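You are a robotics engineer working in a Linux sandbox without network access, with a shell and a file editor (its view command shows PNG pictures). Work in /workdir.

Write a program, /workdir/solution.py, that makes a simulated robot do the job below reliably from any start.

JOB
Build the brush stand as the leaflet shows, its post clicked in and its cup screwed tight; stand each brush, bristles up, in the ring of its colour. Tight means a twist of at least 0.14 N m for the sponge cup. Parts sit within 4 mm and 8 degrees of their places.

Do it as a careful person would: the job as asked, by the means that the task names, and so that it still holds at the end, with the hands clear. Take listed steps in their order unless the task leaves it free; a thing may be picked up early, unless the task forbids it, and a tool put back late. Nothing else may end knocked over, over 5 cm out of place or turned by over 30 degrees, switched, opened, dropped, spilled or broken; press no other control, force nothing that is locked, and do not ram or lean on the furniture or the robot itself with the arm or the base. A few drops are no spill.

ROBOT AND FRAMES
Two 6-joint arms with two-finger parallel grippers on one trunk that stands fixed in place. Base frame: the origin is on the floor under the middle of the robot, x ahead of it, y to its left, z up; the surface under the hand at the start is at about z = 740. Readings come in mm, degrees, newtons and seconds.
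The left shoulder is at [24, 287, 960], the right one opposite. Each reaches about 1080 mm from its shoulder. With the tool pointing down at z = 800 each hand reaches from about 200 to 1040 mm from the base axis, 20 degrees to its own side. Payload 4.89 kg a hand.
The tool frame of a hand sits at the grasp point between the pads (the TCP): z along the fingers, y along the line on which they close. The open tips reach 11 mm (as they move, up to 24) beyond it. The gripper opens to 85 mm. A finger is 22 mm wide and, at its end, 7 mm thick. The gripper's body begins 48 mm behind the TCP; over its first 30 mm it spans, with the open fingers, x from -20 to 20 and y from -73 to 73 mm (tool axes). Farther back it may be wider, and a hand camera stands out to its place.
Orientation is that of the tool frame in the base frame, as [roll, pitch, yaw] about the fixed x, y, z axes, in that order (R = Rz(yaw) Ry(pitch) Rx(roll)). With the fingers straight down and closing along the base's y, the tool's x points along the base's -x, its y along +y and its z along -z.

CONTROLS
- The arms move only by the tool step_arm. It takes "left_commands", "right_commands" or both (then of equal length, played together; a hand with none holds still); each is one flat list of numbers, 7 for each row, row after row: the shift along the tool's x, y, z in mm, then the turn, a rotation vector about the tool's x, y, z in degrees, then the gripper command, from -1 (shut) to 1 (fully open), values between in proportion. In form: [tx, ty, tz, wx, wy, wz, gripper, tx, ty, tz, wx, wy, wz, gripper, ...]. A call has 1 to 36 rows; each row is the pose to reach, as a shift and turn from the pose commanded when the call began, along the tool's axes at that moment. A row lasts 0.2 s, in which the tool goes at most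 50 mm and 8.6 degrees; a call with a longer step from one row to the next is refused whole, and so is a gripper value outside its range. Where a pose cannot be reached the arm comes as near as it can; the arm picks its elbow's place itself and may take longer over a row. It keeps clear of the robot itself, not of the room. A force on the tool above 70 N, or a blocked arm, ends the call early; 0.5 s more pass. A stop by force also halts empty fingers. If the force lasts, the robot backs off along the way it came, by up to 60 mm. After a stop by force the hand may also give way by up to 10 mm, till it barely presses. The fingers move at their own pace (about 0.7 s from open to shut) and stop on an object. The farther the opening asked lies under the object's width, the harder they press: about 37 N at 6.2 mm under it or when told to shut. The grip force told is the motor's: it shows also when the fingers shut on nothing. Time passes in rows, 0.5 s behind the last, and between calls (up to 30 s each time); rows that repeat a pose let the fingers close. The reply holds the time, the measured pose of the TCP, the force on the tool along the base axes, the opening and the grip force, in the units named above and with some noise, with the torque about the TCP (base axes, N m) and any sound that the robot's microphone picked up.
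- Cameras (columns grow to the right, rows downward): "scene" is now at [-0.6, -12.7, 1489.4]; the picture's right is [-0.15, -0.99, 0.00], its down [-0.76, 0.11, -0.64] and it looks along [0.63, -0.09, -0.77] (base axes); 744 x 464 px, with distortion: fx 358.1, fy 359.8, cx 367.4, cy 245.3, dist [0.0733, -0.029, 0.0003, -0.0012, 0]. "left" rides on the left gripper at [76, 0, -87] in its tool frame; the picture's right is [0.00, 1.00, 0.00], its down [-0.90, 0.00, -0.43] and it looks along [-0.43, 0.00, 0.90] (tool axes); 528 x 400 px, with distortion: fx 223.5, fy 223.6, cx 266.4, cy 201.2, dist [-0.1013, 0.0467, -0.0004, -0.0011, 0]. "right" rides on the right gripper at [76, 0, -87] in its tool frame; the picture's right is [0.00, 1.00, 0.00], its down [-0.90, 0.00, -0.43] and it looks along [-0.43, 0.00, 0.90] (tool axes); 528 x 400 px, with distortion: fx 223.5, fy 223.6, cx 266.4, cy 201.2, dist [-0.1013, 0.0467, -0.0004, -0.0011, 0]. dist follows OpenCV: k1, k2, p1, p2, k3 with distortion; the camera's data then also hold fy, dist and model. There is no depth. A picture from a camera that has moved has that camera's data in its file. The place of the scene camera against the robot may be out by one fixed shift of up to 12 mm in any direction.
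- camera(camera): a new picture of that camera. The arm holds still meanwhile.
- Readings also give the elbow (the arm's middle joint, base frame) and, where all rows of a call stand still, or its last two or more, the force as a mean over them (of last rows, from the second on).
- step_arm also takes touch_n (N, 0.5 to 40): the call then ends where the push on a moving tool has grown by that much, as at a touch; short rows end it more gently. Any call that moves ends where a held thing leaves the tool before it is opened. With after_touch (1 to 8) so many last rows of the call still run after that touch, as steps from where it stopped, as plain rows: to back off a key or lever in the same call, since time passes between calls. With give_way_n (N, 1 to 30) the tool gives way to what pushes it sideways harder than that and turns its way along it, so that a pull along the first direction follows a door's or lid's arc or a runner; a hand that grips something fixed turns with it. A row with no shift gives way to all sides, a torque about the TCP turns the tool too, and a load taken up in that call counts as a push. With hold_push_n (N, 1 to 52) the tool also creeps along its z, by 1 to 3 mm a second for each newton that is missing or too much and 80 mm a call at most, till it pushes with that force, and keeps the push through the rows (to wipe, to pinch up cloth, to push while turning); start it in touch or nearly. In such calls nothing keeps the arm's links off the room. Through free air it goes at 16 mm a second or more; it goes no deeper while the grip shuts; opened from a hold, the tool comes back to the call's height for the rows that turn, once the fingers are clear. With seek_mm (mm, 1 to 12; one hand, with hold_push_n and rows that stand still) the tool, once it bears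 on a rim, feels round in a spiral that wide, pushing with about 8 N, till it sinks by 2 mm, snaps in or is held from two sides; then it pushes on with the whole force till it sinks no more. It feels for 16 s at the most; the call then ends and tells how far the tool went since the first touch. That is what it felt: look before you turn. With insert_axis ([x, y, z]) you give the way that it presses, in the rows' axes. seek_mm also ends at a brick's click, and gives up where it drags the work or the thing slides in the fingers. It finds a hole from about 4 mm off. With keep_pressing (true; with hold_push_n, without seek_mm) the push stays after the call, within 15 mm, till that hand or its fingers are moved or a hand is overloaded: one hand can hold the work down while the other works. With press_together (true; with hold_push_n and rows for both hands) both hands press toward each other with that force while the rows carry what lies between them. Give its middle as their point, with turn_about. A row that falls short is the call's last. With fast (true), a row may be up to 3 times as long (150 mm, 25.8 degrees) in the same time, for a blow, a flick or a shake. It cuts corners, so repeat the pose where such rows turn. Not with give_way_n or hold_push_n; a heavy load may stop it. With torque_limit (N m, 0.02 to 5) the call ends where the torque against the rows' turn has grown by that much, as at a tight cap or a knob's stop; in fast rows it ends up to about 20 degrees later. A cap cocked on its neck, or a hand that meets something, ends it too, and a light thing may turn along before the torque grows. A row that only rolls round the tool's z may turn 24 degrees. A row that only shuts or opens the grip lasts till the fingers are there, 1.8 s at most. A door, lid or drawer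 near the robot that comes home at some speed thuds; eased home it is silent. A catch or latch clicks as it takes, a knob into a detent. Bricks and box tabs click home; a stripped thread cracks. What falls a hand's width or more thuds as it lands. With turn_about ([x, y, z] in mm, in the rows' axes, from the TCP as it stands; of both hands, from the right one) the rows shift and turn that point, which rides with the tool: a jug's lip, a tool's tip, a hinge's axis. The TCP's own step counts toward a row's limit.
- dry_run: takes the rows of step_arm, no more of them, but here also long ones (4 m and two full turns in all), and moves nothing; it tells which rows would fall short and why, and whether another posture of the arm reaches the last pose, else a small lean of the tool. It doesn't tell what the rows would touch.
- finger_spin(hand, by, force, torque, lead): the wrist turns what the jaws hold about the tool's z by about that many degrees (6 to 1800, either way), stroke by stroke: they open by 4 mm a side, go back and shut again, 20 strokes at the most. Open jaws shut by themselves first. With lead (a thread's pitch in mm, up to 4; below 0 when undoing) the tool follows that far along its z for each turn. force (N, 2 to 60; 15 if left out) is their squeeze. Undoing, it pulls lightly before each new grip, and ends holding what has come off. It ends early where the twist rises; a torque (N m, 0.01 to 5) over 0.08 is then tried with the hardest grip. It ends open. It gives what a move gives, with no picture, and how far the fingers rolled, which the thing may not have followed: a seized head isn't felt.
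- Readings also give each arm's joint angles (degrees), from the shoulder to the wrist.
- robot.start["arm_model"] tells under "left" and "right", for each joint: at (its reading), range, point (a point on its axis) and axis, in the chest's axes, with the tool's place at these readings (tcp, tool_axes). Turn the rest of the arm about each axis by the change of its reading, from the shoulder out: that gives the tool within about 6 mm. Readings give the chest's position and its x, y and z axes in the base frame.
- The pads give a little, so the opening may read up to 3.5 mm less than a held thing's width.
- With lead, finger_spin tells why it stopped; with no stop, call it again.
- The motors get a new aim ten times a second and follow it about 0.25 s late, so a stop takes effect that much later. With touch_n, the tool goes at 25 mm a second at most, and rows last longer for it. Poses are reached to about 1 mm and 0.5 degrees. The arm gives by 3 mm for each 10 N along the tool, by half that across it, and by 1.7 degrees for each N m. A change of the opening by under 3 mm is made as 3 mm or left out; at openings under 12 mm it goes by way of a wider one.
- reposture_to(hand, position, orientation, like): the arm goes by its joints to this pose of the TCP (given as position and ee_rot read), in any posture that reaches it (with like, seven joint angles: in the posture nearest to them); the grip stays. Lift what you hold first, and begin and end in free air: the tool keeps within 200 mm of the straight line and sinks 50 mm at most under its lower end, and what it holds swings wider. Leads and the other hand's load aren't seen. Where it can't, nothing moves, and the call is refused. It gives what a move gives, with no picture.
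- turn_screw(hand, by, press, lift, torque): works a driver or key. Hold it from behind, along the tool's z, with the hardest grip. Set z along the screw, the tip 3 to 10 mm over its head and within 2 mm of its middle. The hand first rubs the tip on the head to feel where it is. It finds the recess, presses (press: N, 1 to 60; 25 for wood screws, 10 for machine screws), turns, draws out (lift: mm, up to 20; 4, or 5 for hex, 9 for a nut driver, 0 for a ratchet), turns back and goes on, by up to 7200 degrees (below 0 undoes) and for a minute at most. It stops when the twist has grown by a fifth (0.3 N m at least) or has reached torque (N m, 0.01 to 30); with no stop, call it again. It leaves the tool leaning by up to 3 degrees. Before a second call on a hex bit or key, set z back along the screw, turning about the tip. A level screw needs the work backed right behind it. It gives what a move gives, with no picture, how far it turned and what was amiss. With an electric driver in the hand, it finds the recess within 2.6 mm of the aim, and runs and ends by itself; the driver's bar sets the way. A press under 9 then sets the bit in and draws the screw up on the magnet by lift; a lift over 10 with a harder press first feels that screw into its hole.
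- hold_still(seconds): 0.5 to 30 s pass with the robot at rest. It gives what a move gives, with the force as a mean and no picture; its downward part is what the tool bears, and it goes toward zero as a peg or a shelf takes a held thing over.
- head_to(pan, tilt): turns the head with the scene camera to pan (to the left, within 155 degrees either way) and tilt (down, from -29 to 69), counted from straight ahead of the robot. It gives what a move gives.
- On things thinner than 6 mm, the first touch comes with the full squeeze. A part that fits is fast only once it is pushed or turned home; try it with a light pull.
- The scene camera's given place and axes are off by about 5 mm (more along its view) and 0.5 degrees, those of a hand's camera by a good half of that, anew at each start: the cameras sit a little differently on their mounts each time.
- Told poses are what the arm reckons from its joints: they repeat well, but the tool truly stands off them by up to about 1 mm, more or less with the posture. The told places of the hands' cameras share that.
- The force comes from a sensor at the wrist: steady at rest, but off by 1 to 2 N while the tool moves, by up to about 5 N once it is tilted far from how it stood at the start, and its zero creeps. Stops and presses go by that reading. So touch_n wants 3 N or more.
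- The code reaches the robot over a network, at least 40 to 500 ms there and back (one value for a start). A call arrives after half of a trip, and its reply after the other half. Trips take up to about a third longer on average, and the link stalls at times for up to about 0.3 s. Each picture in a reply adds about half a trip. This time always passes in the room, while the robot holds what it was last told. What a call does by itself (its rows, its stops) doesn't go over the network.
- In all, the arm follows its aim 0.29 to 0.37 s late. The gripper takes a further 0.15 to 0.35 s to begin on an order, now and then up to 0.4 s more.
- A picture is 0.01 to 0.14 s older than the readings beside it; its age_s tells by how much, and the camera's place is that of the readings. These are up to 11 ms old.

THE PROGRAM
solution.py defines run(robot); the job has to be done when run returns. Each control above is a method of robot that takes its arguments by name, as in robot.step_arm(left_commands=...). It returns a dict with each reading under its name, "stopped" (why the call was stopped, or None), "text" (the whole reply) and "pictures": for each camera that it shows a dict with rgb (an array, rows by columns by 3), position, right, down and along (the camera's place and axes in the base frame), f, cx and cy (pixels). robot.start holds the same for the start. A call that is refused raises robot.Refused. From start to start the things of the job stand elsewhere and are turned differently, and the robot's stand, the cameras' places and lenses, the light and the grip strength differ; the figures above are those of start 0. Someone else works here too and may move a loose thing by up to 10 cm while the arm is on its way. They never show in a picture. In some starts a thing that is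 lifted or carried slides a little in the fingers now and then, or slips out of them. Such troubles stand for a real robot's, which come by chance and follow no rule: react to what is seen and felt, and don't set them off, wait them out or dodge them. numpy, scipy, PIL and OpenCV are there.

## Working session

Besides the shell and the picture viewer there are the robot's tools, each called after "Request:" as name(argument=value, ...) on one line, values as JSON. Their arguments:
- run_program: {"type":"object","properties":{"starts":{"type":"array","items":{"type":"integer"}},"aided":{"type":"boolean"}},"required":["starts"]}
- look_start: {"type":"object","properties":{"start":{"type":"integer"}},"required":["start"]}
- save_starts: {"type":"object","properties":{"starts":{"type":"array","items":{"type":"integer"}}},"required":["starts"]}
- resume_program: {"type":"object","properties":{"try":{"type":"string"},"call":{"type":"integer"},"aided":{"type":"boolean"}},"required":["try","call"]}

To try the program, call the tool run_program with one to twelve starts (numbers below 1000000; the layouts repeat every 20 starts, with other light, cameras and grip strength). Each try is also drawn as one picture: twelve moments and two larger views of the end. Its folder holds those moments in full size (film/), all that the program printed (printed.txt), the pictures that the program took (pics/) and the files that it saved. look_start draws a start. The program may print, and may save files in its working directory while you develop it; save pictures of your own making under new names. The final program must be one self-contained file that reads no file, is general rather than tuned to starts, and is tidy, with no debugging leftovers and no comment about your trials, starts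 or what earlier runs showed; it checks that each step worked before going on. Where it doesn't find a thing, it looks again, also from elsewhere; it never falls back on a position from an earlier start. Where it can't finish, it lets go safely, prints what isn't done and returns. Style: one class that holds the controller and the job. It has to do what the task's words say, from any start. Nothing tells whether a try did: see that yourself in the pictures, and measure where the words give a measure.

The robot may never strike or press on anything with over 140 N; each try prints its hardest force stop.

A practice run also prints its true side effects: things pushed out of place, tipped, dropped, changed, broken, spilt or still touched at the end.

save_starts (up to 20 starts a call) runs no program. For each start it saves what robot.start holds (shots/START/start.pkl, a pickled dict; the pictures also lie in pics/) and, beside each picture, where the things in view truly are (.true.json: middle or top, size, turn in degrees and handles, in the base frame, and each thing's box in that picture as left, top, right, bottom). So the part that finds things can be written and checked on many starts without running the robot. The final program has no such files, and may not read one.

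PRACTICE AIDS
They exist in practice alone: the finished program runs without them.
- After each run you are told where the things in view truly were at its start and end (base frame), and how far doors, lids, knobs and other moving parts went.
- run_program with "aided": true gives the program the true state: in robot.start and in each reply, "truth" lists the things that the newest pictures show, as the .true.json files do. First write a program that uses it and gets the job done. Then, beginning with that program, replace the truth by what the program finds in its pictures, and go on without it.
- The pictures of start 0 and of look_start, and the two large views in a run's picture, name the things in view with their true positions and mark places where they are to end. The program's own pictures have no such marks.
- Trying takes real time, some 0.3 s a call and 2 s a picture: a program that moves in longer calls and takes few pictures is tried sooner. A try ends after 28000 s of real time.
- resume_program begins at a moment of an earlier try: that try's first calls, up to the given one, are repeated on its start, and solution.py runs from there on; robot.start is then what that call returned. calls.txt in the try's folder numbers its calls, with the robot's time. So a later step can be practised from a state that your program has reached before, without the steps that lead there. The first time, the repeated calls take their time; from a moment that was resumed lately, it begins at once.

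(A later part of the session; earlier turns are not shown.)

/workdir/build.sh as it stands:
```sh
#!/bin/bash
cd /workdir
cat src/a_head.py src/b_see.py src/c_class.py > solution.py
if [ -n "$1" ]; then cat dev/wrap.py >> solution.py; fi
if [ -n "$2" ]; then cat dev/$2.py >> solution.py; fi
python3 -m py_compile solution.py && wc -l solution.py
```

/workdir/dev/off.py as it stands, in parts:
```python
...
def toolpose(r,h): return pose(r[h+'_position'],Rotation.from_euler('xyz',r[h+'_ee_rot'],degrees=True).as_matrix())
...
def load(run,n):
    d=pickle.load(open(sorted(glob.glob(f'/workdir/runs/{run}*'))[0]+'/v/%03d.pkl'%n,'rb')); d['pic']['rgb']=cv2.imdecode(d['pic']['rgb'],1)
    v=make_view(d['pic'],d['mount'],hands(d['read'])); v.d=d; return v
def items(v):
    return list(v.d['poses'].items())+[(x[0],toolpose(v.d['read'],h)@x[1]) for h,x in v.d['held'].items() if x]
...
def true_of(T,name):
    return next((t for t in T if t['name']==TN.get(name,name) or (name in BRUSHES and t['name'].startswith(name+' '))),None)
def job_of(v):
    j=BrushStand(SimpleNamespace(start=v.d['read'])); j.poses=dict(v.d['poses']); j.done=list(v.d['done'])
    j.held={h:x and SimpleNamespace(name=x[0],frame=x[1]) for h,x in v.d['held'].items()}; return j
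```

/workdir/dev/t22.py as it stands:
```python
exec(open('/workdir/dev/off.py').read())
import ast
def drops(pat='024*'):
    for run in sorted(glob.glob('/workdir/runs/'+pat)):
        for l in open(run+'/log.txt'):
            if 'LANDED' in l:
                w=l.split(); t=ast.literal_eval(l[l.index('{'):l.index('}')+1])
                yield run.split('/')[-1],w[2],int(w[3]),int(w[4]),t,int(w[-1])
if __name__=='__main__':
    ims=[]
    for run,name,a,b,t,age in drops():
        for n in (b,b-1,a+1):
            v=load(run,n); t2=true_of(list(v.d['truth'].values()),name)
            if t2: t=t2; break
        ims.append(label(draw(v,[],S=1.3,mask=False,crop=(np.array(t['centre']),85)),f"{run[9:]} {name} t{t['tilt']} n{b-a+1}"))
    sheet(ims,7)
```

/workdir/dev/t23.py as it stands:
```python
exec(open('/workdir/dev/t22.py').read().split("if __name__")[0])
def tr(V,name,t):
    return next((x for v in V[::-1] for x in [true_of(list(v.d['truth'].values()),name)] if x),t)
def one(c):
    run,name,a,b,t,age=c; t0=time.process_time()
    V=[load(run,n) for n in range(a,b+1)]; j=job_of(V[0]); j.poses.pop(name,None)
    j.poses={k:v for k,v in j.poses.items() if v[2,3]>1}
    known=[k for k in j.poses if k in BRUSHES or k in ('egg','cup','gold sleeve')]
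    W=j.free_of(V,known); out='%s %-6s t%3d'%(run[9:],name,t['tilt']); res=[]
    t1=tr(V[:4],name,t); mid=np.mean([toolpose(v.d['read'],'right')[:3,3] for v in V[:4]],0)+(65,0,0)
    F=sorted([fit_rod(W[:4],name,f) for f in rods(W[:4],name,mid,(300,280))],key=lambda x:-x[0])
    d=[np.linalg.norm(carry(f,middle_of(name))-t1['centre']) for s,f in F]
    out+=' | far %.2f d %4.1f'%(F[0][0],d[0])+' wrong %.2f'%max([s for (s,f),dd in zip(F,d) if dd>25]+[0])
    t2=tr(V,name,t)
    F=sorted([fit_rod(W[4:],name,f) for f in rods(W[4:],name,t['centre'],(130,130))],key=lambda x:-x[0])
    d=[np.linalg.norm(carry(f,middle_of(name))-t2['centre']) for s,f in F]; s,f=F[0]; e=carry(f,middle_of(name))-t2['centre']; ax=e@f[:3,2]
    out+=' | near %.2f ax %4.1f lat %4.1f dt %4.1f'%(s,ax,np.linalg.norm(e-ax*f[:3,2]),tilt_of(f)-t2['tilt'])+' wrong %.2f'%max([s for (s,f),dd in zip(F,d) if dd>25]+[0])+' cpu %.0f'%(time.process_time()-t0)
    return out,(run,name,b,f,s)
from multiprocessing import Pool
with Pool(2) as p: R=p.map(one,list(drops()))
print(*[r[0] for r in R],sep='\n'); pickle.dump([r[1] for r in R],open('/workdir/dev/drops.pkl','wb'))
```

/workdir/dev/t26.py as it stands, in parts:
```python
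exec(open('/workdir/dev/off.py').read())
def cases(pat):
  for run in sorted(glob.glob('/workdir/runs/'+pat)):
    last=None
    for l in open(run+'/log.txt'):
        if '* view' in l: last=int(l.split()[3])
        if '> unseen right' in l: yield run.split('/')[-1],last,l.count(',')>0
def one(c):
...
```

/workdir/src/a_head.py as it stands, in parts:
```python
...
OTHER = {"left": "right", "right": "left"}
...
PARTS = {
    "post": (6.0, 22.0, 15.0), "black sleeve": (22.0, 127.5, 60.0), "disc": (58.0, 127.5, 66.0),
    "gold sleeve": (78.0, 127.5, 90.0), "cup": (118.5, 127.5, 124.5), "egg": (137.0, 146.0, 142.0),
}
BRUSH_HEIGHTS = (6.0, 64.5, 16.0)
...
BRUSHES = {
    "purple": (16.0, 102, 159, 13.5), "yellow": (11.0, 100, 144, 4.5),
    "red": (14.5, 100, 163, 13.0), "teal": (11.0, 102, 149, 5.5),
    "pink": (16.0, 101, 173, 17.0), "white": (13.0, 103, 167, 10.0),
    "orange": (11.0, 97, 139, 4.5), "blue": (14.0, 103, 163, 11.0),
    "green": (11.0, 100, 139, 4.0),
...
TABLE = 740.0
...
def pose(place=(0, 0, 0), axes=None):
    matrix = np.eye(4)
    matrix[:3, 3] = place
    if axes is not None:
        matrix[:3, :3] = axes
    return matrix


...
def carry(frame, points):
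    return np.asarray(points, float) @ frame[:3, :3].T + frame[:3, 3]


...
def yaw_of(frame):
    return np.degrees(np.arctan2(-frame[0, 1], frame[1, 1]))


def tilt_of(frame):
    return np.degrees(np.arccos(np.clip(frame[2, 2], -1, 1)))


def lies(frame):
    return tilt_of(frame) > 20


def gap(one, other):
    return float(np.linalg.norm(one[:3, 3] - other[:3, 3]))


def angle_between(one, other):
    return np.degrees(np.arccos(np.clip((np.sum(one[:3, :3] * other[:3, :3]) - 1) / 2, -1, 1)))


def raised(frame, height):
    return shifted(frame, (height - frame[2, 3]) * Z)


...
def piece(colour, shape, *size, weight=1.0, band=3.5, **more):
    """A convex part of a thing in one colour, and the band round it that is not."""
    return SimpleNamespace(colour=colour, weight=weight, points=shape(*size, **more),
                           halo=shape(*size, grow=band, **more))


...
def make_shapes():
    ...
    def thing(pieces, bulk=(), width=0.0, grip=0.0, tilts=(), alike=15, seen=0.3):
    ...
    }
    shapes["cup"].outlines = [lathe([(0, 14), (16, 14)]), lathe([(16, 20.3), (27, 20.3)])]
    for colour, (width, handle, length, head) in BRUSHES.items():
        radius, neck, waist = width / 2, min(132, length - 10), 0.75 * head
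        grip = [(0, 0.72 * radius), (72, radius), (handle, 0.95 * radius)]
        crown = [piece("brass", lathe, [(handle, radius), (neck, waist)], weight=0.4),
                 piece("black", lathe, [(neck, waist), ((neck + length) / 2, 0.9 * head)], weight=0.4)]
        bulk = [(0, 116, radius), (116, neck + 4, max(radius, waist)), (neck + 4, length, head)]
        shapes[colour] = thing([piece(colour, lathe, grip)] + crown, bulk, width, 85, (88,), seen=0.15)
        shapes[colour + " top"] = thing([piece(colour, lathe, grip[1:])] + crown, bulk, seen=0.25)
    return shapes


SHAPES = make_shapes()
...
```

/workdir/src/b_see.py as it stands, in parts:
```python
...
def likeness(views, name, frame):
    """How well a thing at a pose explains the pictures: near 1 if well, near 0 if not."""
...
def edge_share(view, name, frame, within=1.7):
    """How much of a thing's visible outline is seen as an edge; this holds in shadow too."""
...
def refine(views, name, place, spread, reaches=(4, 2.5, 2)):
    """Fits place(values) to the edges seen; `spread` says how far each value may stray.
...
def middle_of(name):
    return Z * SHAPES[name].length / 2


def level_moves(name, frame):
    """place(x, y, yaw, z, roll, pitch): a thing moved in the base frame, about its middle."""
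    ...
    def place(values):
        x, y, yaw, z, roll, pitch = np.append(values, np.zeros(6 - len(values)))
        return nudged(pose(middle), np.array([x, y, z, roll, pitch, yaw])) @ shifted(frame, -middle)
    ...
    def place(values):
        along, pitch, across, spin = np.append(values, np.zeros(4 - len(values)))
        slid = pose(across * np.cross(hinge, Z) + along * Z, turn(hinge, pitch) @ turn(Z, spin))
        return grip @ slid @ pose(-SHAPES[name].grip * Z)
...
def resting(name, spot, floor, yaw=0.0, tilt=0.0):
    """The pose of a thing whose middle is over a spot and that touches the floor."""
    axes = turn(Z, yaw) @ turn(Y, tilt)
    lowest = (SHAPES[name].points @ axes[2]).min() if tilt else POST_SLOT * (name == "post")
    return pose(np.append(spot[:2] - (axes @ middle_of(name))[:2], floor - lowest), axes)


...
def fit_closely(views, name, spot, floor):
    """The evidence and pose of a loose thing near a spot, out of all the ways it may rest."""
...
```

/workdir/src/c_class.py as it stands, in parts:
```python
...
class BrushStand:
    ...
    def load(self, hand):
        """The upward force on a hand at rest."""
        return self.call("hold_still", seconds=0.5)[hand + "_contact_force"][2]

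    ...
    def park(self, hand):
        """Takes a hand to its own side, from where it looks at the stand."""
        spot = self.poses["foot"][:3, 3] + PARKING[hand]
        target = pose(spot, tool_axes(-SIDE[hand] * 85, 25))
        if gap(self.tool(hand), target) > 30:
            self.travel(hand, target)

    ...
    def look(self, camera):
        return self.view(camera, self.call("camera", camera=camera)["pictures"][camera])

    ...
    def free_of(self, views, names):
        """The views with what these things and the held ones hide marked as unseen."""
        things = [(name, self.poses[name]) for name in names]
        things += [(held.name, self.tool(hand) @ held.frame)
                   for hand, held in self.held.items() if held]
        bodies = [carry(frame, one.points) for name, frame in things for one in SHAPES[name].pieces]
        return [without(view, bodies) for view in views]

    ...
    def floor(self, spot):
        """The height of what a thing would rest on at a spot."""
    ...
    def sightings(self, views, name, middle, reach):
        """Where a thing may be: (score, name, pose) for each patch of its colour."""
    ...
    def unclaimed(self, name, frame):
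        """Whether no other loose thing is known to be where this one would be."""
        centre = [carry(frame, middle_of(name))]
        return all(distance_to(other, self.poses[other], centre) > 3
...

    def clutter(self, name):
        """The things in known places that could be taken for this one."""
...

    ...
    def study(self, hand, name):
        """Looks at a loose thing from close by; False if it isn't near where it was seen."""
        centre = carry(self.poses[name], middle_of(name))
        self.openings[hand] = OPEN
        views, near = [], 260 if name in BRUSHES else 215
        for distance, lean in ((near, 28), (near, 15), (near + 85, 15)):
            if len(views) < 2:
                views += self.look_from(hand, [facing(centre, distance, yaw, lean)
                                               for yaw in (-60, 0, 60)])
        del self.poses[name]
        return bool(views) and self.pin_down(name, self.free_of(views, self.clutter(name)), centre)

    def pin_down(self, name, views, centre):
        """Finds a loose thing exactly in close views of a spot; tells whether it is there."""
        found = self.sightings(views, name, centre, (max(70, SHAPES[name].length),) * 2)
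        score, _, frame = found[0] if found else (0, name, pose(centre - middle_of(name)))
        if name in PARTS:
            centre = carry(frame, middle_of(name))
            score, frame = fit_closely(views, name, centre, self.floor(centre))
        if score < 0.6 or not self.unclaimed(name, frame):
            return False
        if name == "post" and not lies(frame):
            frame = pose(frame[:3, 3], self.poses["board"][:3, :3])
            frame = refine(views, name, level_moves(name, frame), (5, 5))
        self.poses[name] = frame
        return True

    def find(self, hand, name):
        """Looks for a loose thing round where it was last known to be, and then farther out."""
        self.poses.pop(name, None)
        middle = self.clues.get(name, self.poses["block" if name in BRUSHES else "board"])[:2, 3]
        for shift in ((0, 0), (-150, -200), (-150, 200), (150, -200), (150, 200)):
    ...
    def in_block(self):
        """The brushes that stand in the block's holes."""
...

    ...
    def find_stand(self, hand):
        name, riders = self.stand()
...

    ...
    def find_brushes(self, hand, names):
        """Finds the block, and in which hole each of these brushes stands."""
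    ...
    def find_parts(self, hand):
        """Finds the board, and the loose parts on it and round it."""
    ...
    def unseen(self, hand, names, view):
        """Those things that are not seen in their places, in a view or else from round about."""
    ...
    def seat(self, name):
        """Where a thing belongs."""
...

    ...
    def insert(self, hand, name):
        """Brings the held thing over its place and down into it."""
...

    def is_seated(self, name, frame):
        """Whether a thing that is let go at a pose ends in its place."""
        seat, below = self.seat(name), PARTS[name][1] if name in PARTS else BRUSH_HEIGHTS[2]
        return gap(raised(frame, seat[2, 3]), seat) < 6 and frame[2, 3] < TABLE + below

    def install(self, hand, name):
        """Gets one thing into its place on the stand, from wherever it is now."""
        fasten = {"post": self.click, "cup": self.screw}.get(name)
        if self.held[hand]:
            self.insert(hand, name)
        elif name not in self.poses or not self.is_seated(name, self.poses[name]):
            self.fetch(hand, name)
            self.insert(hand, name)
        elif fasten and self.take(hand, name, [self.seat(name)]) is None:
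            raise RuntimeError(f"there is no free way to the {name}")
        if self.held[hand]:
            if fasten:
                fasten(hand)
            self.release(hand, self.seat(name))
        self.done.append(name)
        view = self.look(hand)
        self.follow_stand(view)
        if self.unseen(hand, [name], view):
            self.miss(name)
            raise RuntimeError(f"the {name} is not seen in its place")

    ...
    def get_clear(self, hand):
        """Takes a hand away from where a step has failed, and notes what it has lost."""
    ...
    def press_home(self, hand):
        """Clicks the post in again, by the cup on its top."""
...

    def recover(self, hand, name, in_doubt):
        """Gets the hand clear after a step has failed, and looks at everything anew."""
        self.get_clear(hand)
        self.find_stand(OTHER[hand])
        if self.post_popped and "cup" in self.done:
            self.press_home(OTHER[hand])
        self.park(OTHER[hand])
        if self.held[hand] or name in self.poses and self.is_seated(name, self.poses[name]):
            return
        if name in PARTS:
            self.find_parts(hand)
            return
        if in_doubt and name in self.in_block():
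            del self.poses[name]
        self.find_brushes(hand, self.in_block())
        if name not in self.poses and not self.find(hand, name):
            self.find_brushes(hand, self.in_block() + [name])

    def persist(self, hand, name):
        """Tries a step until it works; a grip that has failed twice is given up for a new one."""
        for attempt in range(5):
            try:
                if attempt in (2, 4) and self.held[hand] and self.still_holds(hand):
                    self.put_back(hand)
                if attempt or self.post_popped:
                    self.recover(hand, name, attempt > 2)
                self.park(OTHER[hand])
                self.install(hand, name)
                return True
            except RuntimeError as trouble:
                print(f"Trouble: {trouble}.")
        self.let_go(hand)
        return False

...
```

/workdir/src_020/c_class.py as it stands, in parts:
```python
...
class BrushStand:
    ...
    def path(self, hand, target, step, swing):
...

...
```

```bash
cd /workdir && cat > /tmp/ed.py <<'EOF'
import sys; sys.path.insert(0,'/workdir/dev')
from ed import Ed
e=Ed('src/a_head.py')
e.rep('''        shapes[colour] = thing([piece(colour, lathe, grip)] + crown, bulk, width, 85, (88,), seen=0.15)
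''','''        tilt = 90 - np.degrees(max(0.28 * radius / 72, (0.9 * head - 0.72 * radius) / length))
        shapes[colour] = thing([piece(colour, lathe, grip)] + crown, bulk, width, 85, (tilt,), seen=0.15)
''')
e.save()
e=Ed('src/c_class.py')
e.method('pin_down','''
    def pin_down(self, name, views, centre):
        """Finds a loose thing exactly in close views of a spot; tells whether it is there."""
        found = self.sightings(views, name, centre, (max(70, SHAPES[name].length),) * 2)
        score, _, frame = found[0] if found else (0, name, pose(centre - middle_of(name)))
        centre = carry(frame, middle_of(name))
        if name in PARTS:
            score, frame = fit_closely(views, name, centre, self.floor(centre))
        else:
            flat = resting(name, centre, self.floor(centre), yaw_of(frame), *SHAPES[name].tilts)
            frame = flat if gap(flat, frame) < 5 and angle_between(flat, frame) < 4 else frame
        if score < 0.6 or not self.unclaimed(name, frame):
            return False
        if name == "post" and not lies(frame):
            frame = pose(frame[:3, 3], self.poses["board"][:3, :3])
            frame = refine(views, name, level_moves(name, frame), (5, 5))
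        self.poses[name] = frame
        return True
''')
e.save()
e=Ed('dev/t23.py')
e.c='''exec(open('/workdir/dev/t22.py').read().split("if __name__")[0])
def tr(V,name,t):
    return next((x for v in V[::-1] for x in [true_of(list(v.d['truth'].values()),name)] if x),t)
def one(c):
    run,name,a,b,t,age=c; t0=time.process_time()
    V=[load(run,n) for n in range(a,b+1)]; j=job_of(V[0]); j.poses.pop(name,None)
    j.poses={k:v for k,v in j.poses.items() if v[2,3]>1}; j.done=[k for k in j.done if k in j.poses]
    W=j.free_of(V,j.clutter(name)); out='%s %-6s t%3d'%(run[9:],name,t['tilt'])
    t1=tr(V[:4],name,t); mid=np.mean([toolpose(v.d['read'],'right')[:3,3] for v in V[:4]],0)+(65,0,0)
    F=j.sightings(W[:4],name,mid,(300,280))
    out+=' far '+' '.join('%.2f/%.0f'%(s,np.linalg.norm(carry(f,middle_of(name))-t1['centre'])) for s,_,f in F[:2])
    t2=tr(V,name,t); F=j.sightings(W[4:],name,t['centre'],(150,150)); ok=j.pin_down(name,W[4:],np.array(t['centre'])); 
    if F:
        f=j.poses.get(name,F[0][2]); e=carry(f,middle_of(name))-t2['centre']; ax=e@f[:3,2]
        out+=' | near %s %.2f ax %4.1f lat %4.1f z %.1f dt %4.1f seated %s'%(ok,F[0][0],ax,np.linalg.norm(e-ax*f[:3,2]),e[2],tilt_of(f)-t2['tilt'],j.is_seated(name,f))
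    return out
from multiprocessing import Pool
with Pool(2) as p: print(*p.map(one,list(drops())),sep='\\n')
'''
e.save()
EOF
python3 /tmp/ed.py; ./build.sh dev e12; python3 dev/t23.py
```

```text
1787 solution.py
140 purple t  6 far 
140 yellow t 89 far 1.23/2 1.23/2 | near True 1.37 ax  0.6 lat  0.5 z -0.5 dt -0.2 seated False
140 red    t110 far 0.99/2 0.96/2 | near True 1.29 ax  0.2 lat  0.5 z 0.1 dt -0.7 seated False
140 teal   t  0 far  | near False 0.49 ax -8.9 lat  4.3 z -8.4 dt  5.6 seated False
142 purple t  6 far 
142 green  t  0 far 0.71/2 | near True 0.66 ax -1.6 lat  1.3 z -1.6 dt  0.2 seated False
143 purple t 89 far 0.88/2 0.87/2 | near True 0.92 ax  0.8 lat  1.7 z 1.5 dt -1.3 seated False
146 yellow t  0 far 0.55/3 0.38/201 | near True 0.74 ax -1.0 lat  0.4 z -1.0 dt  0.8 seated False
146 red    t 91 far 
146 teal   t 32 far 0.47/9 0.33/6 | near False 0.35 ax -6.8 lat  1.9 z -5.9 dt  0.3 seated False
146 blue   t 77 far 1.26/2 1.26/1 | near True 1.38 ax  1.3 lat  0.9 z -0.5 dt  1.5 seated False
147 green  t 89 far 1.21/2 1.21/2 | near True 1.25 ax  1.6 lat  0.8 z -0.6 dt -0.2 seated False
147 teal   t 82 far 1.09/3 1.08/3 | near True 1.14 ax  1.8 lat  0.8 z -0.5 dt  0.7 seated False
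147 pink   t 87 far 0.86/5 0.83/12 | near True 1.16 ax  0.1 lat  0.1 z 0.1 dt -0.2 seated False
147 blue   t 77 far 1.30/2 1.30/1 | near True 1.40 ax  1.6 lat  0.4 z 0.3 dt  1.1 seated False
151 purple t 89 far 0.85/3 0.85/3 | near True 1.12 ax  1.8 lat  0.7 z 0.5 dt -1.3 seated False
151 green  t  0 far 0.37/2 | near True 0.62 ax  0.8 lat  0.3 z 0.8 dt  0.3 seated True
151 pink   t120 far 0.94/2 0.88/7 | near True 1.06 ax  3.5 lat  0.5 z -1.3 dt -1.9 seated False
151 white  t  0 far 0.47/18 0.33/5 | near False 0.42 ax  0.5 lat  1.9 z 0.6 dt  3.2 seated False
152 yellow t 89 far 1.18/3 1.17/3 | near True 1.44 ax  1.1 lat  1.6 z -0.5 dt -0.2 seated False
152 red    t 88 far 1.47/1 1.47/1 | near True 1.35 ax -0.9 lat  1.3 z -0.9 dt -0.3 seated False
152 teal   t 53 far 1.14/3 1.11/3 | near True 1.18 ax  2.9 lat  1.7 z 1.6 dt -0.0 seated False
152 white  t 89 far 0.61/3 0.43/1 | near True 0.77 ax -0.0 lat  0.7 z -0.7 dt -0.5 seated False
156 purple t 26 far 1.10/1 1.09/1 | near True 1.14 ax  0.4 lat  0.3 z 0.4 dt  0.1 seated False
156 yellow t  0 far 0.82/1 0.34/240 | near True 0.99 ax -1.2 lat  0.9 z -1.2 dt  0.2 seated False
156 red    t 88 far 1.35/1 1.35/1 | near True 1.54 ax  1.1 lat  0.2 z 0.1 dt -0.3 seated False
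156 teal   t 78 far 1.24/3 1.24/3 | near True 1.37 ax  2.5 lat  1.6 z -1.0 dt  0.5 seated False
```

```bash
cd /workdir && cat > dev/t27.py <<'EOF'
exec(open('/workdir/dev/off.py').read())
def cases(pat):
  for run in sorted(glob.glob('/workdir/runs/'+pat)):
    last=None; tag=False
    for l in open(run+'/log.txt'):
        if '> find_stand' in l: tag=True
        if '< find_stand' in l: tag=False
        if '* view' in l:
            last=int(l.split()[3])
            if tag: yield run.split('/')[-1],last,'far'
        if '> unseen' in l: yield run.split('/')[-1],last,'near' if 'left' in l else 'brush'
def one(c):
    run,n,kind=c; v=load(run,n); j=job_of(v); out=[]
    todo=[p for p in PARTS if p not in j.done]
    for name in [p for p in j.done if p in PARTS][-1:]+todo[:1]:
        S=j.seat(name); out.append((name,name in j.done,kind,likeness([v],name,S),edge_share(v,name,S)))
    return out
from multiprocessing import Pool
with Pool(2) as p: R=sum(p.map(one,list(cases('02[13]*'))),[])
for name in PARTS:
    s=name.ljust(13)
    for present in (1,0):
      for kind in ('near','far'):
        M=np.array([r[3:5] for r in R if r[0]==name and r[1]==present and r[2]==kind]).reshape(-1,2)
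        if len(M): s+=' | %s %s n%d %s'%('AP'[present],kind,len(M),' '.join(str(np.percentile(M[:,k],(0,50) if present else (50,100)).round(2)) for k in range(1)))
    print(s)
EOF
python3 dev/t27.py
```

```text
post          | P near n21 [0.31 0.41] | P far n2 [0.16 0.24] | A far n54 [0. 0.]
black sleeve  | P near n21 [0.43 0.73] | P far n2 [0.63 0.67] | A near n21 [0.09 0.18] | A far n2 [0.06 0.09]
disc          | P near n21 [0.49 0.55] | A near n21 [0.02 0.03] | A far n2 [0.   0.01]
gold sleeve   | P near n21 [0.17 0.33] | P far n2 [0.49 0.5 ] | A near n21 [0.13 0.16]
cup           | P near n21 [0.34 0.8 ] | P far n8 [0.71 0.79] | A near n21 [0.15 0.22] | A far n2 [0.29 0.29]
egg           | P near n21 [0.72 0.86] | P far n20 [0.62 0.78] | A near n21 [0. 0.] | A far n8 [-0.01  0.  ]
```

```bash
cd /workdir && cat > /tmp/ed.py <<'EOF'
import sys; sys.path.insert(0,'/workdir/dev')
from ed import Ed
e=Ed('src/c_class.py')
e.method('recover','''
    def recover(self, hand, name, in_doubt):
        """Gets the hand clear after a step has failed, and looks at everything anew."""
        self.get_clear(hand)
        self.find_stand(OTHER[hand])
        if self.post_popped and "cup" in self.done:
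            self.press_home(OTHER[hand])
        self.park(OTHER[hand])
        if self.held[hand] or self.is_seated(name, self.poses.get(name)) and not in_doubt:
            return
        if name in PARTS:
            self.find_parts(hand)
        else:
            self.find_brushes(hand, self.in_block())
        if name in self.poses and not in_doubt:
            return
        if not self.unseen(hand, [name], self.look(hand)):
            self.poses[name] = self.seat(name)
        elif name in BRUSHES and not self.find(hand, name):
            self.find_brushes(hand, self.in_block() + [name])
''')
e.method('is_seated','''
    def is_seated(self, name, frame):
        """Whether a thing that is let go at a pose, if that is known, ends in its place."""
        seat, below = self.seat(name), PARTS[name][1] if name in PARTS else BRUSH_HEIGHTS[2]
        return (frame is not None and gap(raised(frame, seat[2, 3]), seat) < 6
                and frame[2, 3] < TABLE + below)
''')
e.rep('elif name not in self.poses or not self.is_seated(name, self.poses[name]):','elif not self.is_seated(name, self.poses.get(name)):')
e.rep('self.recover(hand, name, attempt > 2)','self.recover(hand, name, attempt == 3)')
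e.save()
EOF
python3 /tmp/ed.py; ./build.sh dev e12
```

```text
1790 solution.py
```

Request:
run_program(starts=[160,162,163,166,167,171,172,176], aided=true)

```text
start 160: the program ran to its end; ended at 1485 s after 1154 calls; force stops 0; side effects: none; picture: runs/025_start160/film.png
truly, at the start (base frame, mm): black sleeve middle [475.0, 265.0, 774.0], turned -143.0 degrees; guide disc middle [630.0, 183.0, 766.0], turned -90.0 degrees; gold sleeve middle [521.0, 113.0, 776.0], turned -90.0 degrees; blending egg middle [463.0, 113.0, 783.0], turned -90.0 degrees; pink powder brush middle [649.0, -292.0, 832.0], turned -86.0 degrees; teal crease brush middle [496.0, -242.0, 820.0], turned -86.0 degrees; red blush brush middle [570.0, -237.0, 828.0], turned -86.0 degrees; yellow shadow brush middle [504.0, -362.0, 818.0], turned -86.0 degrees; purple buffing brush middle [579.0, -357.0, 826.0], turned -86.0 degrees; green brow brush middle [575.0, -297.0, 816.0], turned -86.0 degrees; blue contour brush middle [654.0, -352.0, 828.0], turned -86.0 degrees; orange smudge brush middle [500.0, -302.0, 816.0], turned -86.0 degrees; white highlight brush middle [645.0, -232.0, 830.0], turned -86.0 degrees; gold post middle [525.0, 261.0, 805.0], turned -90.0 degrees; sponge cup middle [495.0, 178.0, 769.0], turned -90.0 degrees; brush block middle [574.0, -297.0, 758.0], turned -86.0 degrees
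truly, at the end (base frame, mm): guide disc middle [576.0, -51.0, 808.0], turned -90.0 degrees; gold sleeve middle [572.0, -51.0, 838.0], turned -91.0 degrees; blending egg middle [462.0, 112.0, 783.0], turned -91.0 degrees; pink powder brush middle [649.0, -292.0, 832.0], turned -86.0 degrees; teal crease brush middle [496.0, -242.0, 820.0], turned -86.0 degrees; red blush brush middle [570.0, -237.0, 828.0], turned -86.0 degrees; yellow shadow brush middle [504.0, -362.0, 818.0], turned -86.0 degrees; purple buffing brush middle [579.0, -357.0, 826.0], turned -86.0 degrees; green brow brush middle [575.0, -297.0, 816.0], turned -86.0 degrees; blue contour brush middle [654.0, -352.0, 828.0], turned -86.0 degrees; orange smudge brush middle [500.0, -302.0, 816.0], turned -86.0 degrees; white highlight brush middle [645.0, -232.0, 830.0], turned -86.0 degrees; gold post middle [572.0, -50.0, 807.0], turned -90.0 degrees; sponge cup middle [501.0, 144.0, 774.0], turned -144.0 degrees; brush block middle [574.0, -297.0, 758.0], turned -86.0 degrees; parts board middle [578.0, 183.0, 748.0], turned -90.0 degrees
Trouble: the cup left the fingers.
Trouble: there is no free way to take the cup.
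Trouble: there is no free way to take the cup.
Trouble: there is no free way to take the cup.
Trouble: there is no free way to take the cup.
Trouble: there is no free way to take the cup.
Trouble: there is no free way to take the cup.
Trouble: there is no free way to take the cup.
Trouble: there is no free way to take the cup.
Trouble: there is no free way to take the cup.
Stopped: the cup could not be put in its place.
Not in place: cup, egg, purple, green, yellow, red, teal, pink, white, orange, blue.
real 940 cpu 270

start 162: the program ran to its end; ended at 4745 s after 3764 calls; force stops 0; side effects: none; picture: runs/025_start162/film.png
truly, at the start (base frame, mm): black sleeve middle [416.0, 342.0, 774.0], turned -166.0 degrees; guide disc middle [586.0, 260.0, 766.0], turned -88.0 degrees; gold sleeve middle [397.0, 244.0, 776.0], turned 68.0 degrees; blending egg middle [420.0, 185.0, 783.0], turned -88.0 degrees; pink powder brush middle [590.0, -223.0, 832.0], turned -87.0 degrees; teal crease brush middle [437.0, -171.0, 820.0], turned -87.0 degrees; red blush brush middle [512.0, -167.0, 828.0], turned -87.0 degrees; yellow shadow brush middle [444.0, -291.0, 818.0], turned -87.0 degrees; purple buffing brush middle [519.0, -287.0, 826.0], turned -87.0 degrees; green brow brush middle [515.0, -227.0, 816.0], turned -87.0 degrees; blue contour brush middle [594.0, -282.0, 828.0], turned -87.0 degrees; orange smudge brush middle [440.0, -231.0, 816.0], turned -87.0 degrees; white highlight brush middle [587.0, -163.0, 830.0], turned -87.0 degrees; gold post middle [479.0, 335.0, 805.0], turned -88.0 degrees; sponge cup middle [451.0, 251.0, 769.0], turned -88.0 degrees; brush block middle [515.0, -227.0, 758.0], turned -87.0 degrees
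truly, at the end (base frame, mm): guide disc middle [523.0, 0.0, 808.0], turned -92.0 degrees; gold sleeve middle [519.0, 1.0, 838.0], turned 69.0 degrees; blending egg middle [518.0, 2.0, 904.0], turned -104.0 degrees; pink powder brush middle [462.0, 21.0, 832.0], turned -45.0 degrees; teal crease brush middle [489.0, 53.0, 820.0], turned -91.0 degrees; red blush brush middle [533.0, 56.0, 828.0], turned -85.0 degrees; yellow shadow brush middle [566.0, 39.0, 818.0], turned 139.0 degrees; purple buffing brush middle [580.0, 1.0, 826.0], turned 0.0 degrees; green brow brush middle [564.0, -38.0, 816.0], turned -41.0 degrees; blue contour brush middle [529.0, -59.0, 828.0], turned 2.0 degrees; orange smudge brush middle [489.0, -51.0, 816.0], turned 31.0 degrees; white highlight brush middle [462.0, -20.0, 830.0], turned -15.0 degrees; sponge cup middle [519.0, 1.0, 872.0], turned 79.0 degrees; brush block middle [515.0, -227.0, 758.0], turned -87.0 degrees; parts board middle [534.0, 258.0, 748.0], turned -88.0 degrees
Trouble: the purple left the fingers.
Trouble: the purple does not go in.
Trouble: the red left the fingers.
Trouble: there is no free way to take the yellow.
Trouble: the yellow was not found.
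Trouble: there is no free way to take the yellow.
Trouble: there is no free way to take the yellow.
Trouble: there is no free way to take the yellow.
Trouble: the yellow is not where it was.
Trouble: the yellow is not where it was.
Trouble: the yellow is not where it was.
Trouble: there is no free way to take the yellow.
Trouble: the yellow was not found.
Trouble: the yellow was not found.
Trouble: there is no free way to take the yellow.
Trouble: there is no free way to take the yellow.
Trouble: the yellow is not where it was.
Trouble: the yellow is not where it was.
Trouble: the yellow is not where it was.
Not in place: yellow.
real 2390 cpu 433

start 163: the program ran to its end; ended at 4730 s after 4172 calls; force stops 0; side effects: none; picture: runs/025_start163/film.png
truly, at the start (base frame, mm): black sleeve middle [582.0, 180.0, 774.0], turned -113.0 degrees; guide disc middle [739.0, 257.0, 766.0], turned -99.0 degrees; gold sleeve middle [809.0, 112.0, 776.0], turned 133.0 degrees; blending egg middle [561.0, 120.0, 783.0], turned -90.0 degrees; pink powder brush middle [732.0, -304.0, 832.0], turned -89.0 degrees; teal crease brush middle [581.0, -246.0, 820.0], turned -89.0 degrees; red blush brush middle [656.0, -245.0, 828.0], turned -89.0 degrees; yellow shadow brush middle [583.0, -366.0, 818.0], turned -89.0 degrees; purple buffing brush middle [658.0, -365.0, 826.0], turned -89.0 degrees; green brow brush middle [657.0, -305.0, 816.0], turned -89.0 degrees; blue contour brush middle [733.0, -364.0, 828.0], turned -89.0 degrees; orange smudge brush middle [582.0, -306.0, 816.0], turned -89.0 degrees; white highlight brush middle [731.0, -244.0, 830.0], turned -89.0 degrees; gold post middle [623.0, 268.0, 805.0], turned -90.0 degrees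; sponge cup middle [686.0, 119.0, 769.0], turned 69.0 degrees; parts board middle [676.0, 190.0, 748.0], turned -90.0 degrees
truly, at the end (base frame, mm): guide disc middle [676.0, -50.0, 808.0], turned -90.0 degrees; gold sleeve middle [672.0, -50.0, 838.0], turned 117.0 degrees; blending egg middle [671.0, -51.0, 904.0], turned -106.0 degrees; pink powder brush middle [615.0, -28.0, 832.0], turned -46.0 degrees; teal crease brush middle [643.0, 3.0, 820.0], turned -91.0 degrees; red blush brush middle [683.0, 9.0, 828.0], turned -45.0 degrees; yellow shadow brush middle [719.0, -13.0, 818.0], turned -165.0 degrees; purple buffing brush middle [733.0, -51.0, 826.0], turned -11.0 degrees; green brow brush middle [718.0, -89.0, 816.0], turned -45.0 degrees; blue contour brush middle [682.0, -110.0, 828.0], turned 1.0 degrees; orange smudge brush middle [642.0, -102.0, 816.0], turned 15.0 degrees; white highlight brush middle [615.0, -70.0, 830.0], turned 0.0 degrees; sponge cup middle [672.0, -50.0, 872.0], turned 55.0 degrees; brush block middle [654.0, -307.0, 758.0], turned -90.0 degrees; parts board middle [676.0, 190.0, 748.0], turned -90.0 degrees
Trouble: the purple left the fingers.
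Trouble: step_arm was refused: row 2 steps farther than a row can; nothing moved.
Trouble: step_arm was refused: row 2 steps farther than a row can; nothing moved.
Trouble: step_arm was refused: row 2 steps farther than a row can; nothing moved.
Trouble: the green left the fingers.
Trouble: the yellow was not found.
Trouble: there is no free way to take the yellow.
Trouble: the yellow was not found.
Trouble: there is no free way to take the yellow.
Trouble: the yellow was not found.
Trouble: the yellow was not found.
Trouble: the yellow was not found.
Trouble: there is no free way to take the yellow.
Trouble: there is no free way to take the yellow.
Trouble: there is no free way to take the yellow.
Trouble: there is no free way to take the yellow.
Trouble: the yellow is not where it was.
Trouble: the yellow is not where it was.
Trouble: the yellow is not where it was.
Not in place: yellow.
real 2487 cpu 504

start 166: the program ran to its end; ended at 1876 s after 1552 calls; force stops 0; side effects: none; picture: runs/025_start166/film.png
truly, at the start (base frame, mm): black sleeve middle [456.0, 168.0, 774.0], turned 132.0 degrees; guide disc middle [623.0, 108.0, 766.0], turned -84.0 degrees; gold sleeve middle [438.0, 88.0, 776.0], turned -113.0 degrees; blending egg middle [465.0, 20.0, 783.0], turned -84.0 degrees; pink powder brush middle [642.0, -376.0, 832.0], turned -88.0 degrees; teal crease brush middle [490.0, -321.0, 820.0], turned -88.0 degrees; red blush brush middle [565.0, -318.0, 828.0], turned -88.0 degrees; yellow shadow brush middle [494.0, -441.0, 818.0], turned -88.0 degrees; purple buffing brush middle [569.0, -438.0, 826.0], turned -88.0 degrees; green brow brush middle [567.0, -378.0, 816.0], turned -88.0 degrees; blue contour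 brush middle [644.0, -436.0, 828.0], turned -88.0 degrees; orange smudge brush middle [492.0, -381.0, 816.0], turned -88.0 degrees; white highlight brush middle [640.0, -316.0, 830.0], turned -88.0 degrees; gold post middle [510.0, 174.0, 805.0], turned -84.0 degrees; sponge cup middle [489.0, 88.0, 769.0], turned -84.0 degrees; parts board middle [571.0, 102.0, 748.0], turned -84.0 degrees
truly, at the end (base frame, mm): guide disc middle [576.0, -149.0, 808.0], turned -90.0 degrees; gold sleeve middle [572.0, -149.0, 838.0], turned -143.0 degrees; blending egg middle [572.0, -148.0, 904.0], turned -101.0 degrees; pink powder brush middle [516.0, -129.0, 832.0], turned -59.0 degrees; teal crease brush middle [542.0, -98.0, 820.0], turned -73.0 degrees; red blush brush middle [581.0, -91.0, 828.0], turned -152.0 degrees; yellow shadow brush middle [619.0, -110.0, 818.0], turned 166.0 degrees; purple buffing brush middle [633.0, -150.0, 826.0], turned -59.0 degrees; green brow brush middle [618.0, -188.0, 816.0], turned -43.0 degrees; blue contour brush middle [583.0, -209.0, 828.0], turned 17.0 degrees; orange smudge brush middle [542.0, -202.0, 816.0], turned 44.0 degrees; white highlight brush middle [516.0, -171.0, 830.0], turned -14.0 degrees; sponge cup middle [572.0, -149.0, 872.0], turned 154.0 degrees; brush block middle [567.0, -379.0, 758.0], turned -88.0 degrees; parts board middle [571.0, 102.0, 748.0], turned -84.0 degrees
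Trouble: the red left the fingers.
Trouble: the orange left the fingers.
Trouble: the orange is not where it was.
Trouble: the orange is not where it was.
Trouble: the orange is not where it was.
Trouble: the orange is not where it was.
Trouble: the yellow was not found.
The stand is built and every brush stands in its ring.
real 1098 cpu 165

start 167: the program ran to its end; ended at 1307 s after 904 calls; force stops 0; side effects: none; picture: runs/025_start167/film.png
truly, at the start (base frame, mm): black sleeve middle [486.0, 382.0, 774.0], turned -45.0 degrees; guide disc middle [674.0, 319.0, 766.0], turned -81.0 degrees; gold sleeve middle [578.0, 233.0, 776.0], turned -81.0 degrees; blending egg middle [520.0, 224.0, 783.0], turned -81.0 degrees; pink powder brush middle [693.0, -213.0, 832.0], turned -104.0 degrees; teal crease brush middle [561.0, -119.0, 820.0], turned -104.0 degrees; red blush brush middle [634.0, -137.0, 828.0], turned -104.0 degrees; yellow shadow brush middle [533.0, -236.0, 818.0], turned -104.0 degrees; purple buffing brush middle [606.0, -254.0, 826.0], turned -104.0 degrees; green brow brush middle [620.0, -196.0, 816.0], turned -104.0 degrees; blue contour brush middle [679.0, -272.0, 828.0], turned -104.0 degrees; orange smudge brush middle [547.0, -178.0, 816.0], turned -104.0 degrees; white highlight brush middle [707.0, -155.0, 830.0], turned -104.0 degrees; gold post middle [558.0, 380.0, 805.0], turned -81.0 degrees; sponge cup middle [488.0, 315.0, 769.0], turned 125.0 degrees; brush block middle [620.0, -196.0, 758.0], turned -104.0 degrees
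truly, at the end (base frame, mm): guide disc middle [626.0, 50.0, 808.0], turned -90.0 degrees; gold sleeve middle [622.0, 50.0, 838.0], turned -96.0 degrees; blending egg middle [622.0, 52.0, 905.0], turned -94.0 degrees; pink powder brush middle [565.0, 70.0, 832.0], turned 103.0 degrees; teal crease brush middle [593.0, 102.0, 820.0], turned -90.0 degrees; red blush brush middle [631.0, 109.0, 828.0], turned -12.0 degrees; yellow shadow brush middle [668.0, 89.0, 818.0], turned -163.0 degrees; purple buffing brush middle [682.0, 51.0, 826.0], turned -59.0 degrees; green brow brush middle [668.0, 11.0, 816.0], turned -44.0 degrees; blue contour brush middle [632.0, -10.0, 828.0], turned -14.0 degrees; orange smudge brush middle [592.0, -2.0, 816.0], turned 165.0 degrees; white highlight brush middle [565.0, 29.0, 830.0], turned -17.0 degrees; sponge cup middle [622.0, 50.0, 872.0], turned 115.0 degrees; brush block middle [620.0, -196.0, 758.0], turned -104.0 degrees; parts board middle [623.0, 311.0, 748.0], turned -81.0 degrees
Trouble: the pink left the fingers.
Trouble: the orange left the fingers.
The stand is built and every brush stands in its ring.
real 787 cpu 91

start 171: the program ran to its end; ended at 3850 s after 3646 calls; force stops 0; side effects: none; picture: runs/025_start171/film.png
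truly, at the start (base frame, mm): black sleeve middle [609.0, 214.0, 774.0], turned -95.0 degrees; guide disc middle [728.0, 190.0, 766.0], turned -90.0 degrees; gold sleeve middle [586.0, 116.0, 776.0], turned 123.0 degrees; blending egg middle [553.0, 172.0, 783.0], turned 71.0 degrees; pink powder brush middle [717.0, -302.0, 832.0], turned -89.0 degrees; teal crease brush middle [566.0, -245.0, 820.0], turned -89.0 degrees; red blush brush middle [641.0, -244.0, 828.0], turned -89.0 degrees; yellow shadow brush middle [568.0, -365.0, 818.0], turned -89.0 degrees; purple buffing brush middle [643.0, -364.0, 826.0], turned -89.0 degrees; green brow brush middle [642.0, -304.0, 816.0], turned -89.0 degrees; blue contour brush middle [718.0, -362.0, 828.0], turned -89.0 degrees; orange smudge brush middle [567.0, -305.0, 816.0], turned -89.0 degrees; white highlight brush middle [716.0, -242.0, 830.0], turned -89.0 degrees; gold post middle [623.0, 268.0, 805.0], turned -90.0 degrees; sponge cup middle [551.0, 291.0, 769.0], turned 58.0 degrees; brush block middle [642.0, -304.0, 758.0], turned -89.0 degrees
truly, at the end (base frame, mm): guide disc middle [670.0, -46.0, 808.0], turned -86.0 degrees; gold sleeve middle [667.0, -46.0, 838.0], turned 112.0 degrees; blending egg middle [665.0, -46.0, 905.0], turned 52.0 degrees; pink powder brush middle [717.0, -301.0, 832.0], turned -89.0 degrees; teal crease brush middle [565.0, -244.0, 820.0], turned -89.0 degrees; red blush brush middle [660.0, -303.0, 786.0], turned -72.0 degrees; yellow shadow brush middle [709.0, -2.0, 818.0], turned -160.0 degrees; purple buffing brush middle [709.0, -54.0, 832.0], turned -3.0 degrees; green brow brush middle [713.0, -82.0, 816.0], turned 143.0 degrees; blue contour brush middle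 [718.0, -361.0, 828.0], turned -89.0 degrees; orange smudge brush middle [566.0, -304.0, 816.0], turned -89.0 degrees; white highlight brush middle [715.0, -241.0, 830.0], turned -89.0 degrees; sponge cup middle [666.0, -46.0, 872.0], turned 33.0 degrees; brush block middle [641.0, -303.0, 758.0], turned -89.0 degrees; parts board middle [676.0, 190.0, 748.0], turned -90.0 degrees
Trouble: the purple left the fingers.
Trouble: the purple is not where it was.
Trouble: the purple is not where it was.
Trouble: the purple is not where it was.
Trouble: the purple is not where it was.
solution.py:1328: UserWarning: Gimbal lock detected. Setting third angle to zero since it is not possible to uniquely determine all angles.
  takes = ways_to_hold(hand, name, frame, hold, self.poses, name in BRUSHES or not lies(frame))
Trouble: the purple is not where it was.
Trouble: the purple does not go in.
Trouble: the purple is not where it was.
Trouble: the purple is not where it was.
Trouble: the purple is not where it was.
Trouble: the green is not where it was.
Trouble: the green is not where it was.
Trouble: the green is not where it was.
Trouble: the green is not where it was.
Trouble: the green is not where it was.
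Trouble: the green is not where it was.
Trouble: the green is not where it was.
Trouble: the green is not where it was.
solution.py:547: RuntimeWarning: divide by zero encountered in scalar divide
  total += weight * (inside[0] / (inside[1] + 15) - band[0] / (band[1] + 5))
  np.max(np.abs(fsim[0] - fsim[1:])) <= fatol):
Trouble: the green is not seen in its place.
Trouble: the red is not where it was.
Trouble: the red is not where it was.
Trouble: the red is not where it was.
Trouble: the red is not where it was.
Trouble: the red is not where it was.
Trouble: the red is not where it was.
Trouble: the red is not where it was.
Trouble: the red is not where it was.
Trouble: there is no free way to take the red.
Trouble: the red was not found.
Stopped: the red could not be put in its place.
Not in place: purple, red, teal, pink, white, orange, blue.
real 2194 cpu 430

start 172: the program ran to its end; ended at 3158 s after 2542 calls; force stops 0; side effects: none; picture: runs/025_start172/film.png
truly, at the start (base frame, mm): black sleeve middle [457.0, 255.0, 774.0], turned -85.0 degrees; guide disc middle [628.0, 184.0, 766.0], turned -90.0 degrees; gold sleeve middle [519.0, 114.0, 776.0], turned -90.0 degrees; blending egg middle [461.0, 115.0, 783.0], turned -90.0 degrees; pink powder brush middle [616.0, -292.0, 832.0], turned -93.0 degrees; teal crease brush middle [470.0, -224.0, 820.0], turned -93.0 degrees; red blush brush middle [545.0, -228.0, 828.0], turned -93.0 degrees; yellow shadow brush middle [463.0, -344.0, 818.0], turned -93.0 degrees; purple buffing brush middle [538.0, -348.0, 826.0], turned -93.0 degrees; green brow brush middle [541.0, -288.0, 816.0], turned -93.0 degrees; blue contour brush middle [613.0, -352.0, 828.0], turned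 -93.0 degrees; orange smudge brush middle [466.0, -284.0, 816.0], turned -93.0 degrees; white highlight brush middle [619.0, -232.0, 830.0], turned -93.0 degrees; gold post middle [524.0, 262.0, 805.0], turned -90.0 degrees; sponge cup middle [493.0, 180.0, 769.0], turned -90.0 degrees; brush block middle [541.0, -288.0, 758.0], turned -93.0 degrees
truly, at the end (base frame, mm): black sleeve middle [572.0, -50.0, 780.0], turned -111.0 degrees; guide disc middle [576.0, -50.0, 808.0], turned -90.0 degrees; gold sleeve middle [571.0, -50.0, 838.0], turned -91.0 degrees; blending egg middle [571.0, -49.0, 905.0], turned -91.0 degrees; pink powder brush middle [515.0, -29.0, 832.0], turned -77.0 degrees; teal crease brush middle [542.0, 3.0, 820.0], turned -89.0 degrees; red blush brush middle [582.0, 10.0, 828.0], turned -47.0 degrees; yellow shadow brush middle [618.0, -12.0, 818.0], turned 75.0 degrees; purple buffing brush middle [632.0, -50.0, 826.0], turned -104.0 degrees; green brow brush middle [618.0, -88.0, 816.0], turned -63.0 degrees; blue contour brush middle [583.0, -108.0, 828.0], turned 1.0 degrees; orange smudge brush middle [542.0, -101.0, 816.0], turned 17.0 degrees; white highlight brush middle [515.0, -70.0, 830.0], turned -2.0 degrees; sponge cup middle [572.0, -50.0, 872.0], turned -132.0 degrees; brush block middle [541.0, -288.0, 758.0], turned -93.0 degrees; parts board middle [576.0, 184.0, 748.0], turned -90.0 degrees
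Trouble: the purple left the fingers.
Trouble: the purple was not found.
Trouble: the yellow left the fingers.
Trouble: the yellow was not found.
Trouble: the yellow is not where it was.
Trouble: the yellow is not where it was.
Trouble: the yellow is not where it was.
Trouble: the yellow is not where it was.
Trouble: the yellow is not where it was.
Trouble: the yellow is not where it was.
The stand is built and every brush stands in its ring.
real 1741 cpu 330

start 176: the program ran to its end; ended at 1564 s after 1474 calls; force stops 0; side effects: none; picture: runs/025_start176/film.png
truly, at the start (base frame, mm): black sleeve middle [455.0, 187.0, 774.0], turned 174.0 degrees; guide disc middle [628.0, 121.0, 766.0], turned -86.0 degrees; gold sleeve middle [525.0, 43.0, 776.0], turned -86.0 degrees; blending egg middle [467.0, 38.0, 783.0], turned -86.0 degrees; pink powder brush middle [638.0, -392.0, 832.0], turned -94.0 degrees; teal crease brush middle [493.0, -321.0, 820.0], turned -94.0 degrees; red blush brush middle [567.0, -327.0, 828.0], turned -94.0 degrees; yellow shadow brush middle [484.0, -441.0, 818.0], turned -94.0 degrees; purple buffing brush middle [559.0, -447.0, 826.0], turned -94.0 degrees; green brow brush middle [563.0, -387.0, 816.0], turned -94.0 degrees; blue contour brush middle [633.0, -452.0, 828.0], turned -94.0 degrees; orange smudge brush middle [488.0, -381.0, 816.0], turned -94.0 degrees; white highlight brush middle [642.0, -333.0, 830.0], turned -94.0 degrees; gold post middle [518.0, 191.0, 805.0], turned -86.0 degrees; sponge cup middle [494.0, 106.0, 769.0], turned -86.0 degrees; brush block middle [563.0, -387.0, 758.0], turned -94.0 degrees
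truly, at the end (base frame, mm): guide disc middle [575.0, -150.0, 808.0], turned -90.0 degrees; gold sleeve middle [571.0, -150.0, 838.0], turned -92.0 degrees; blending egg middle [571.0, -151.0, 905.0], turned -102.0 degrees; pink powder brush middle [515.0, -129.0, 832.0], turned -94.0 degrees; teal crease brush middle [541.0, -98.0, 820.0], turned -82.0 degrees; red blush brush middle [582.0, -91.0, 828.0], turned 65.0 degrees; yellow shadow brush middle [617.0, -111.0, 818.0], turned 160.0 degrees; purple buffing brush middle [631.0, -149.0, 826.0], turned -50.0 degrees; green brow brush middle [617.0, -188.0, 816.0], turned 11.0 degrees; blue contour brush middle [581.0, -208.0, 828.0], turned 7.0 degrees; orange smudge brush middle [542.0, -202.0, 816.0], turned 11.0 degrees; white highlight brush middle [515.0, -170.0, 830.0], turned 2.0 degrees; sponge cup middle [571.0, -150.0, 872.0], turned -63.0 degrees; brush block middle [563.0, -387.0, 758.0], turned -94.0 degrees; parts board middle [577.0, 117.0, 748.0], turned -86.0 degrees
Trouble: the red left the fingers.
Trouble: the orange left the fingers.
Trouble: the orange is not where it was.
Trouble: the orange is not where it was.
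Trouble: the orange is not where it was.
Trouble: the orange is not where it was.
Trouble: the orange is not where it was.
Trouble: the orange is not where it was.
The stand is built and every brush stands in its ring.
real 964 cpu 119
```

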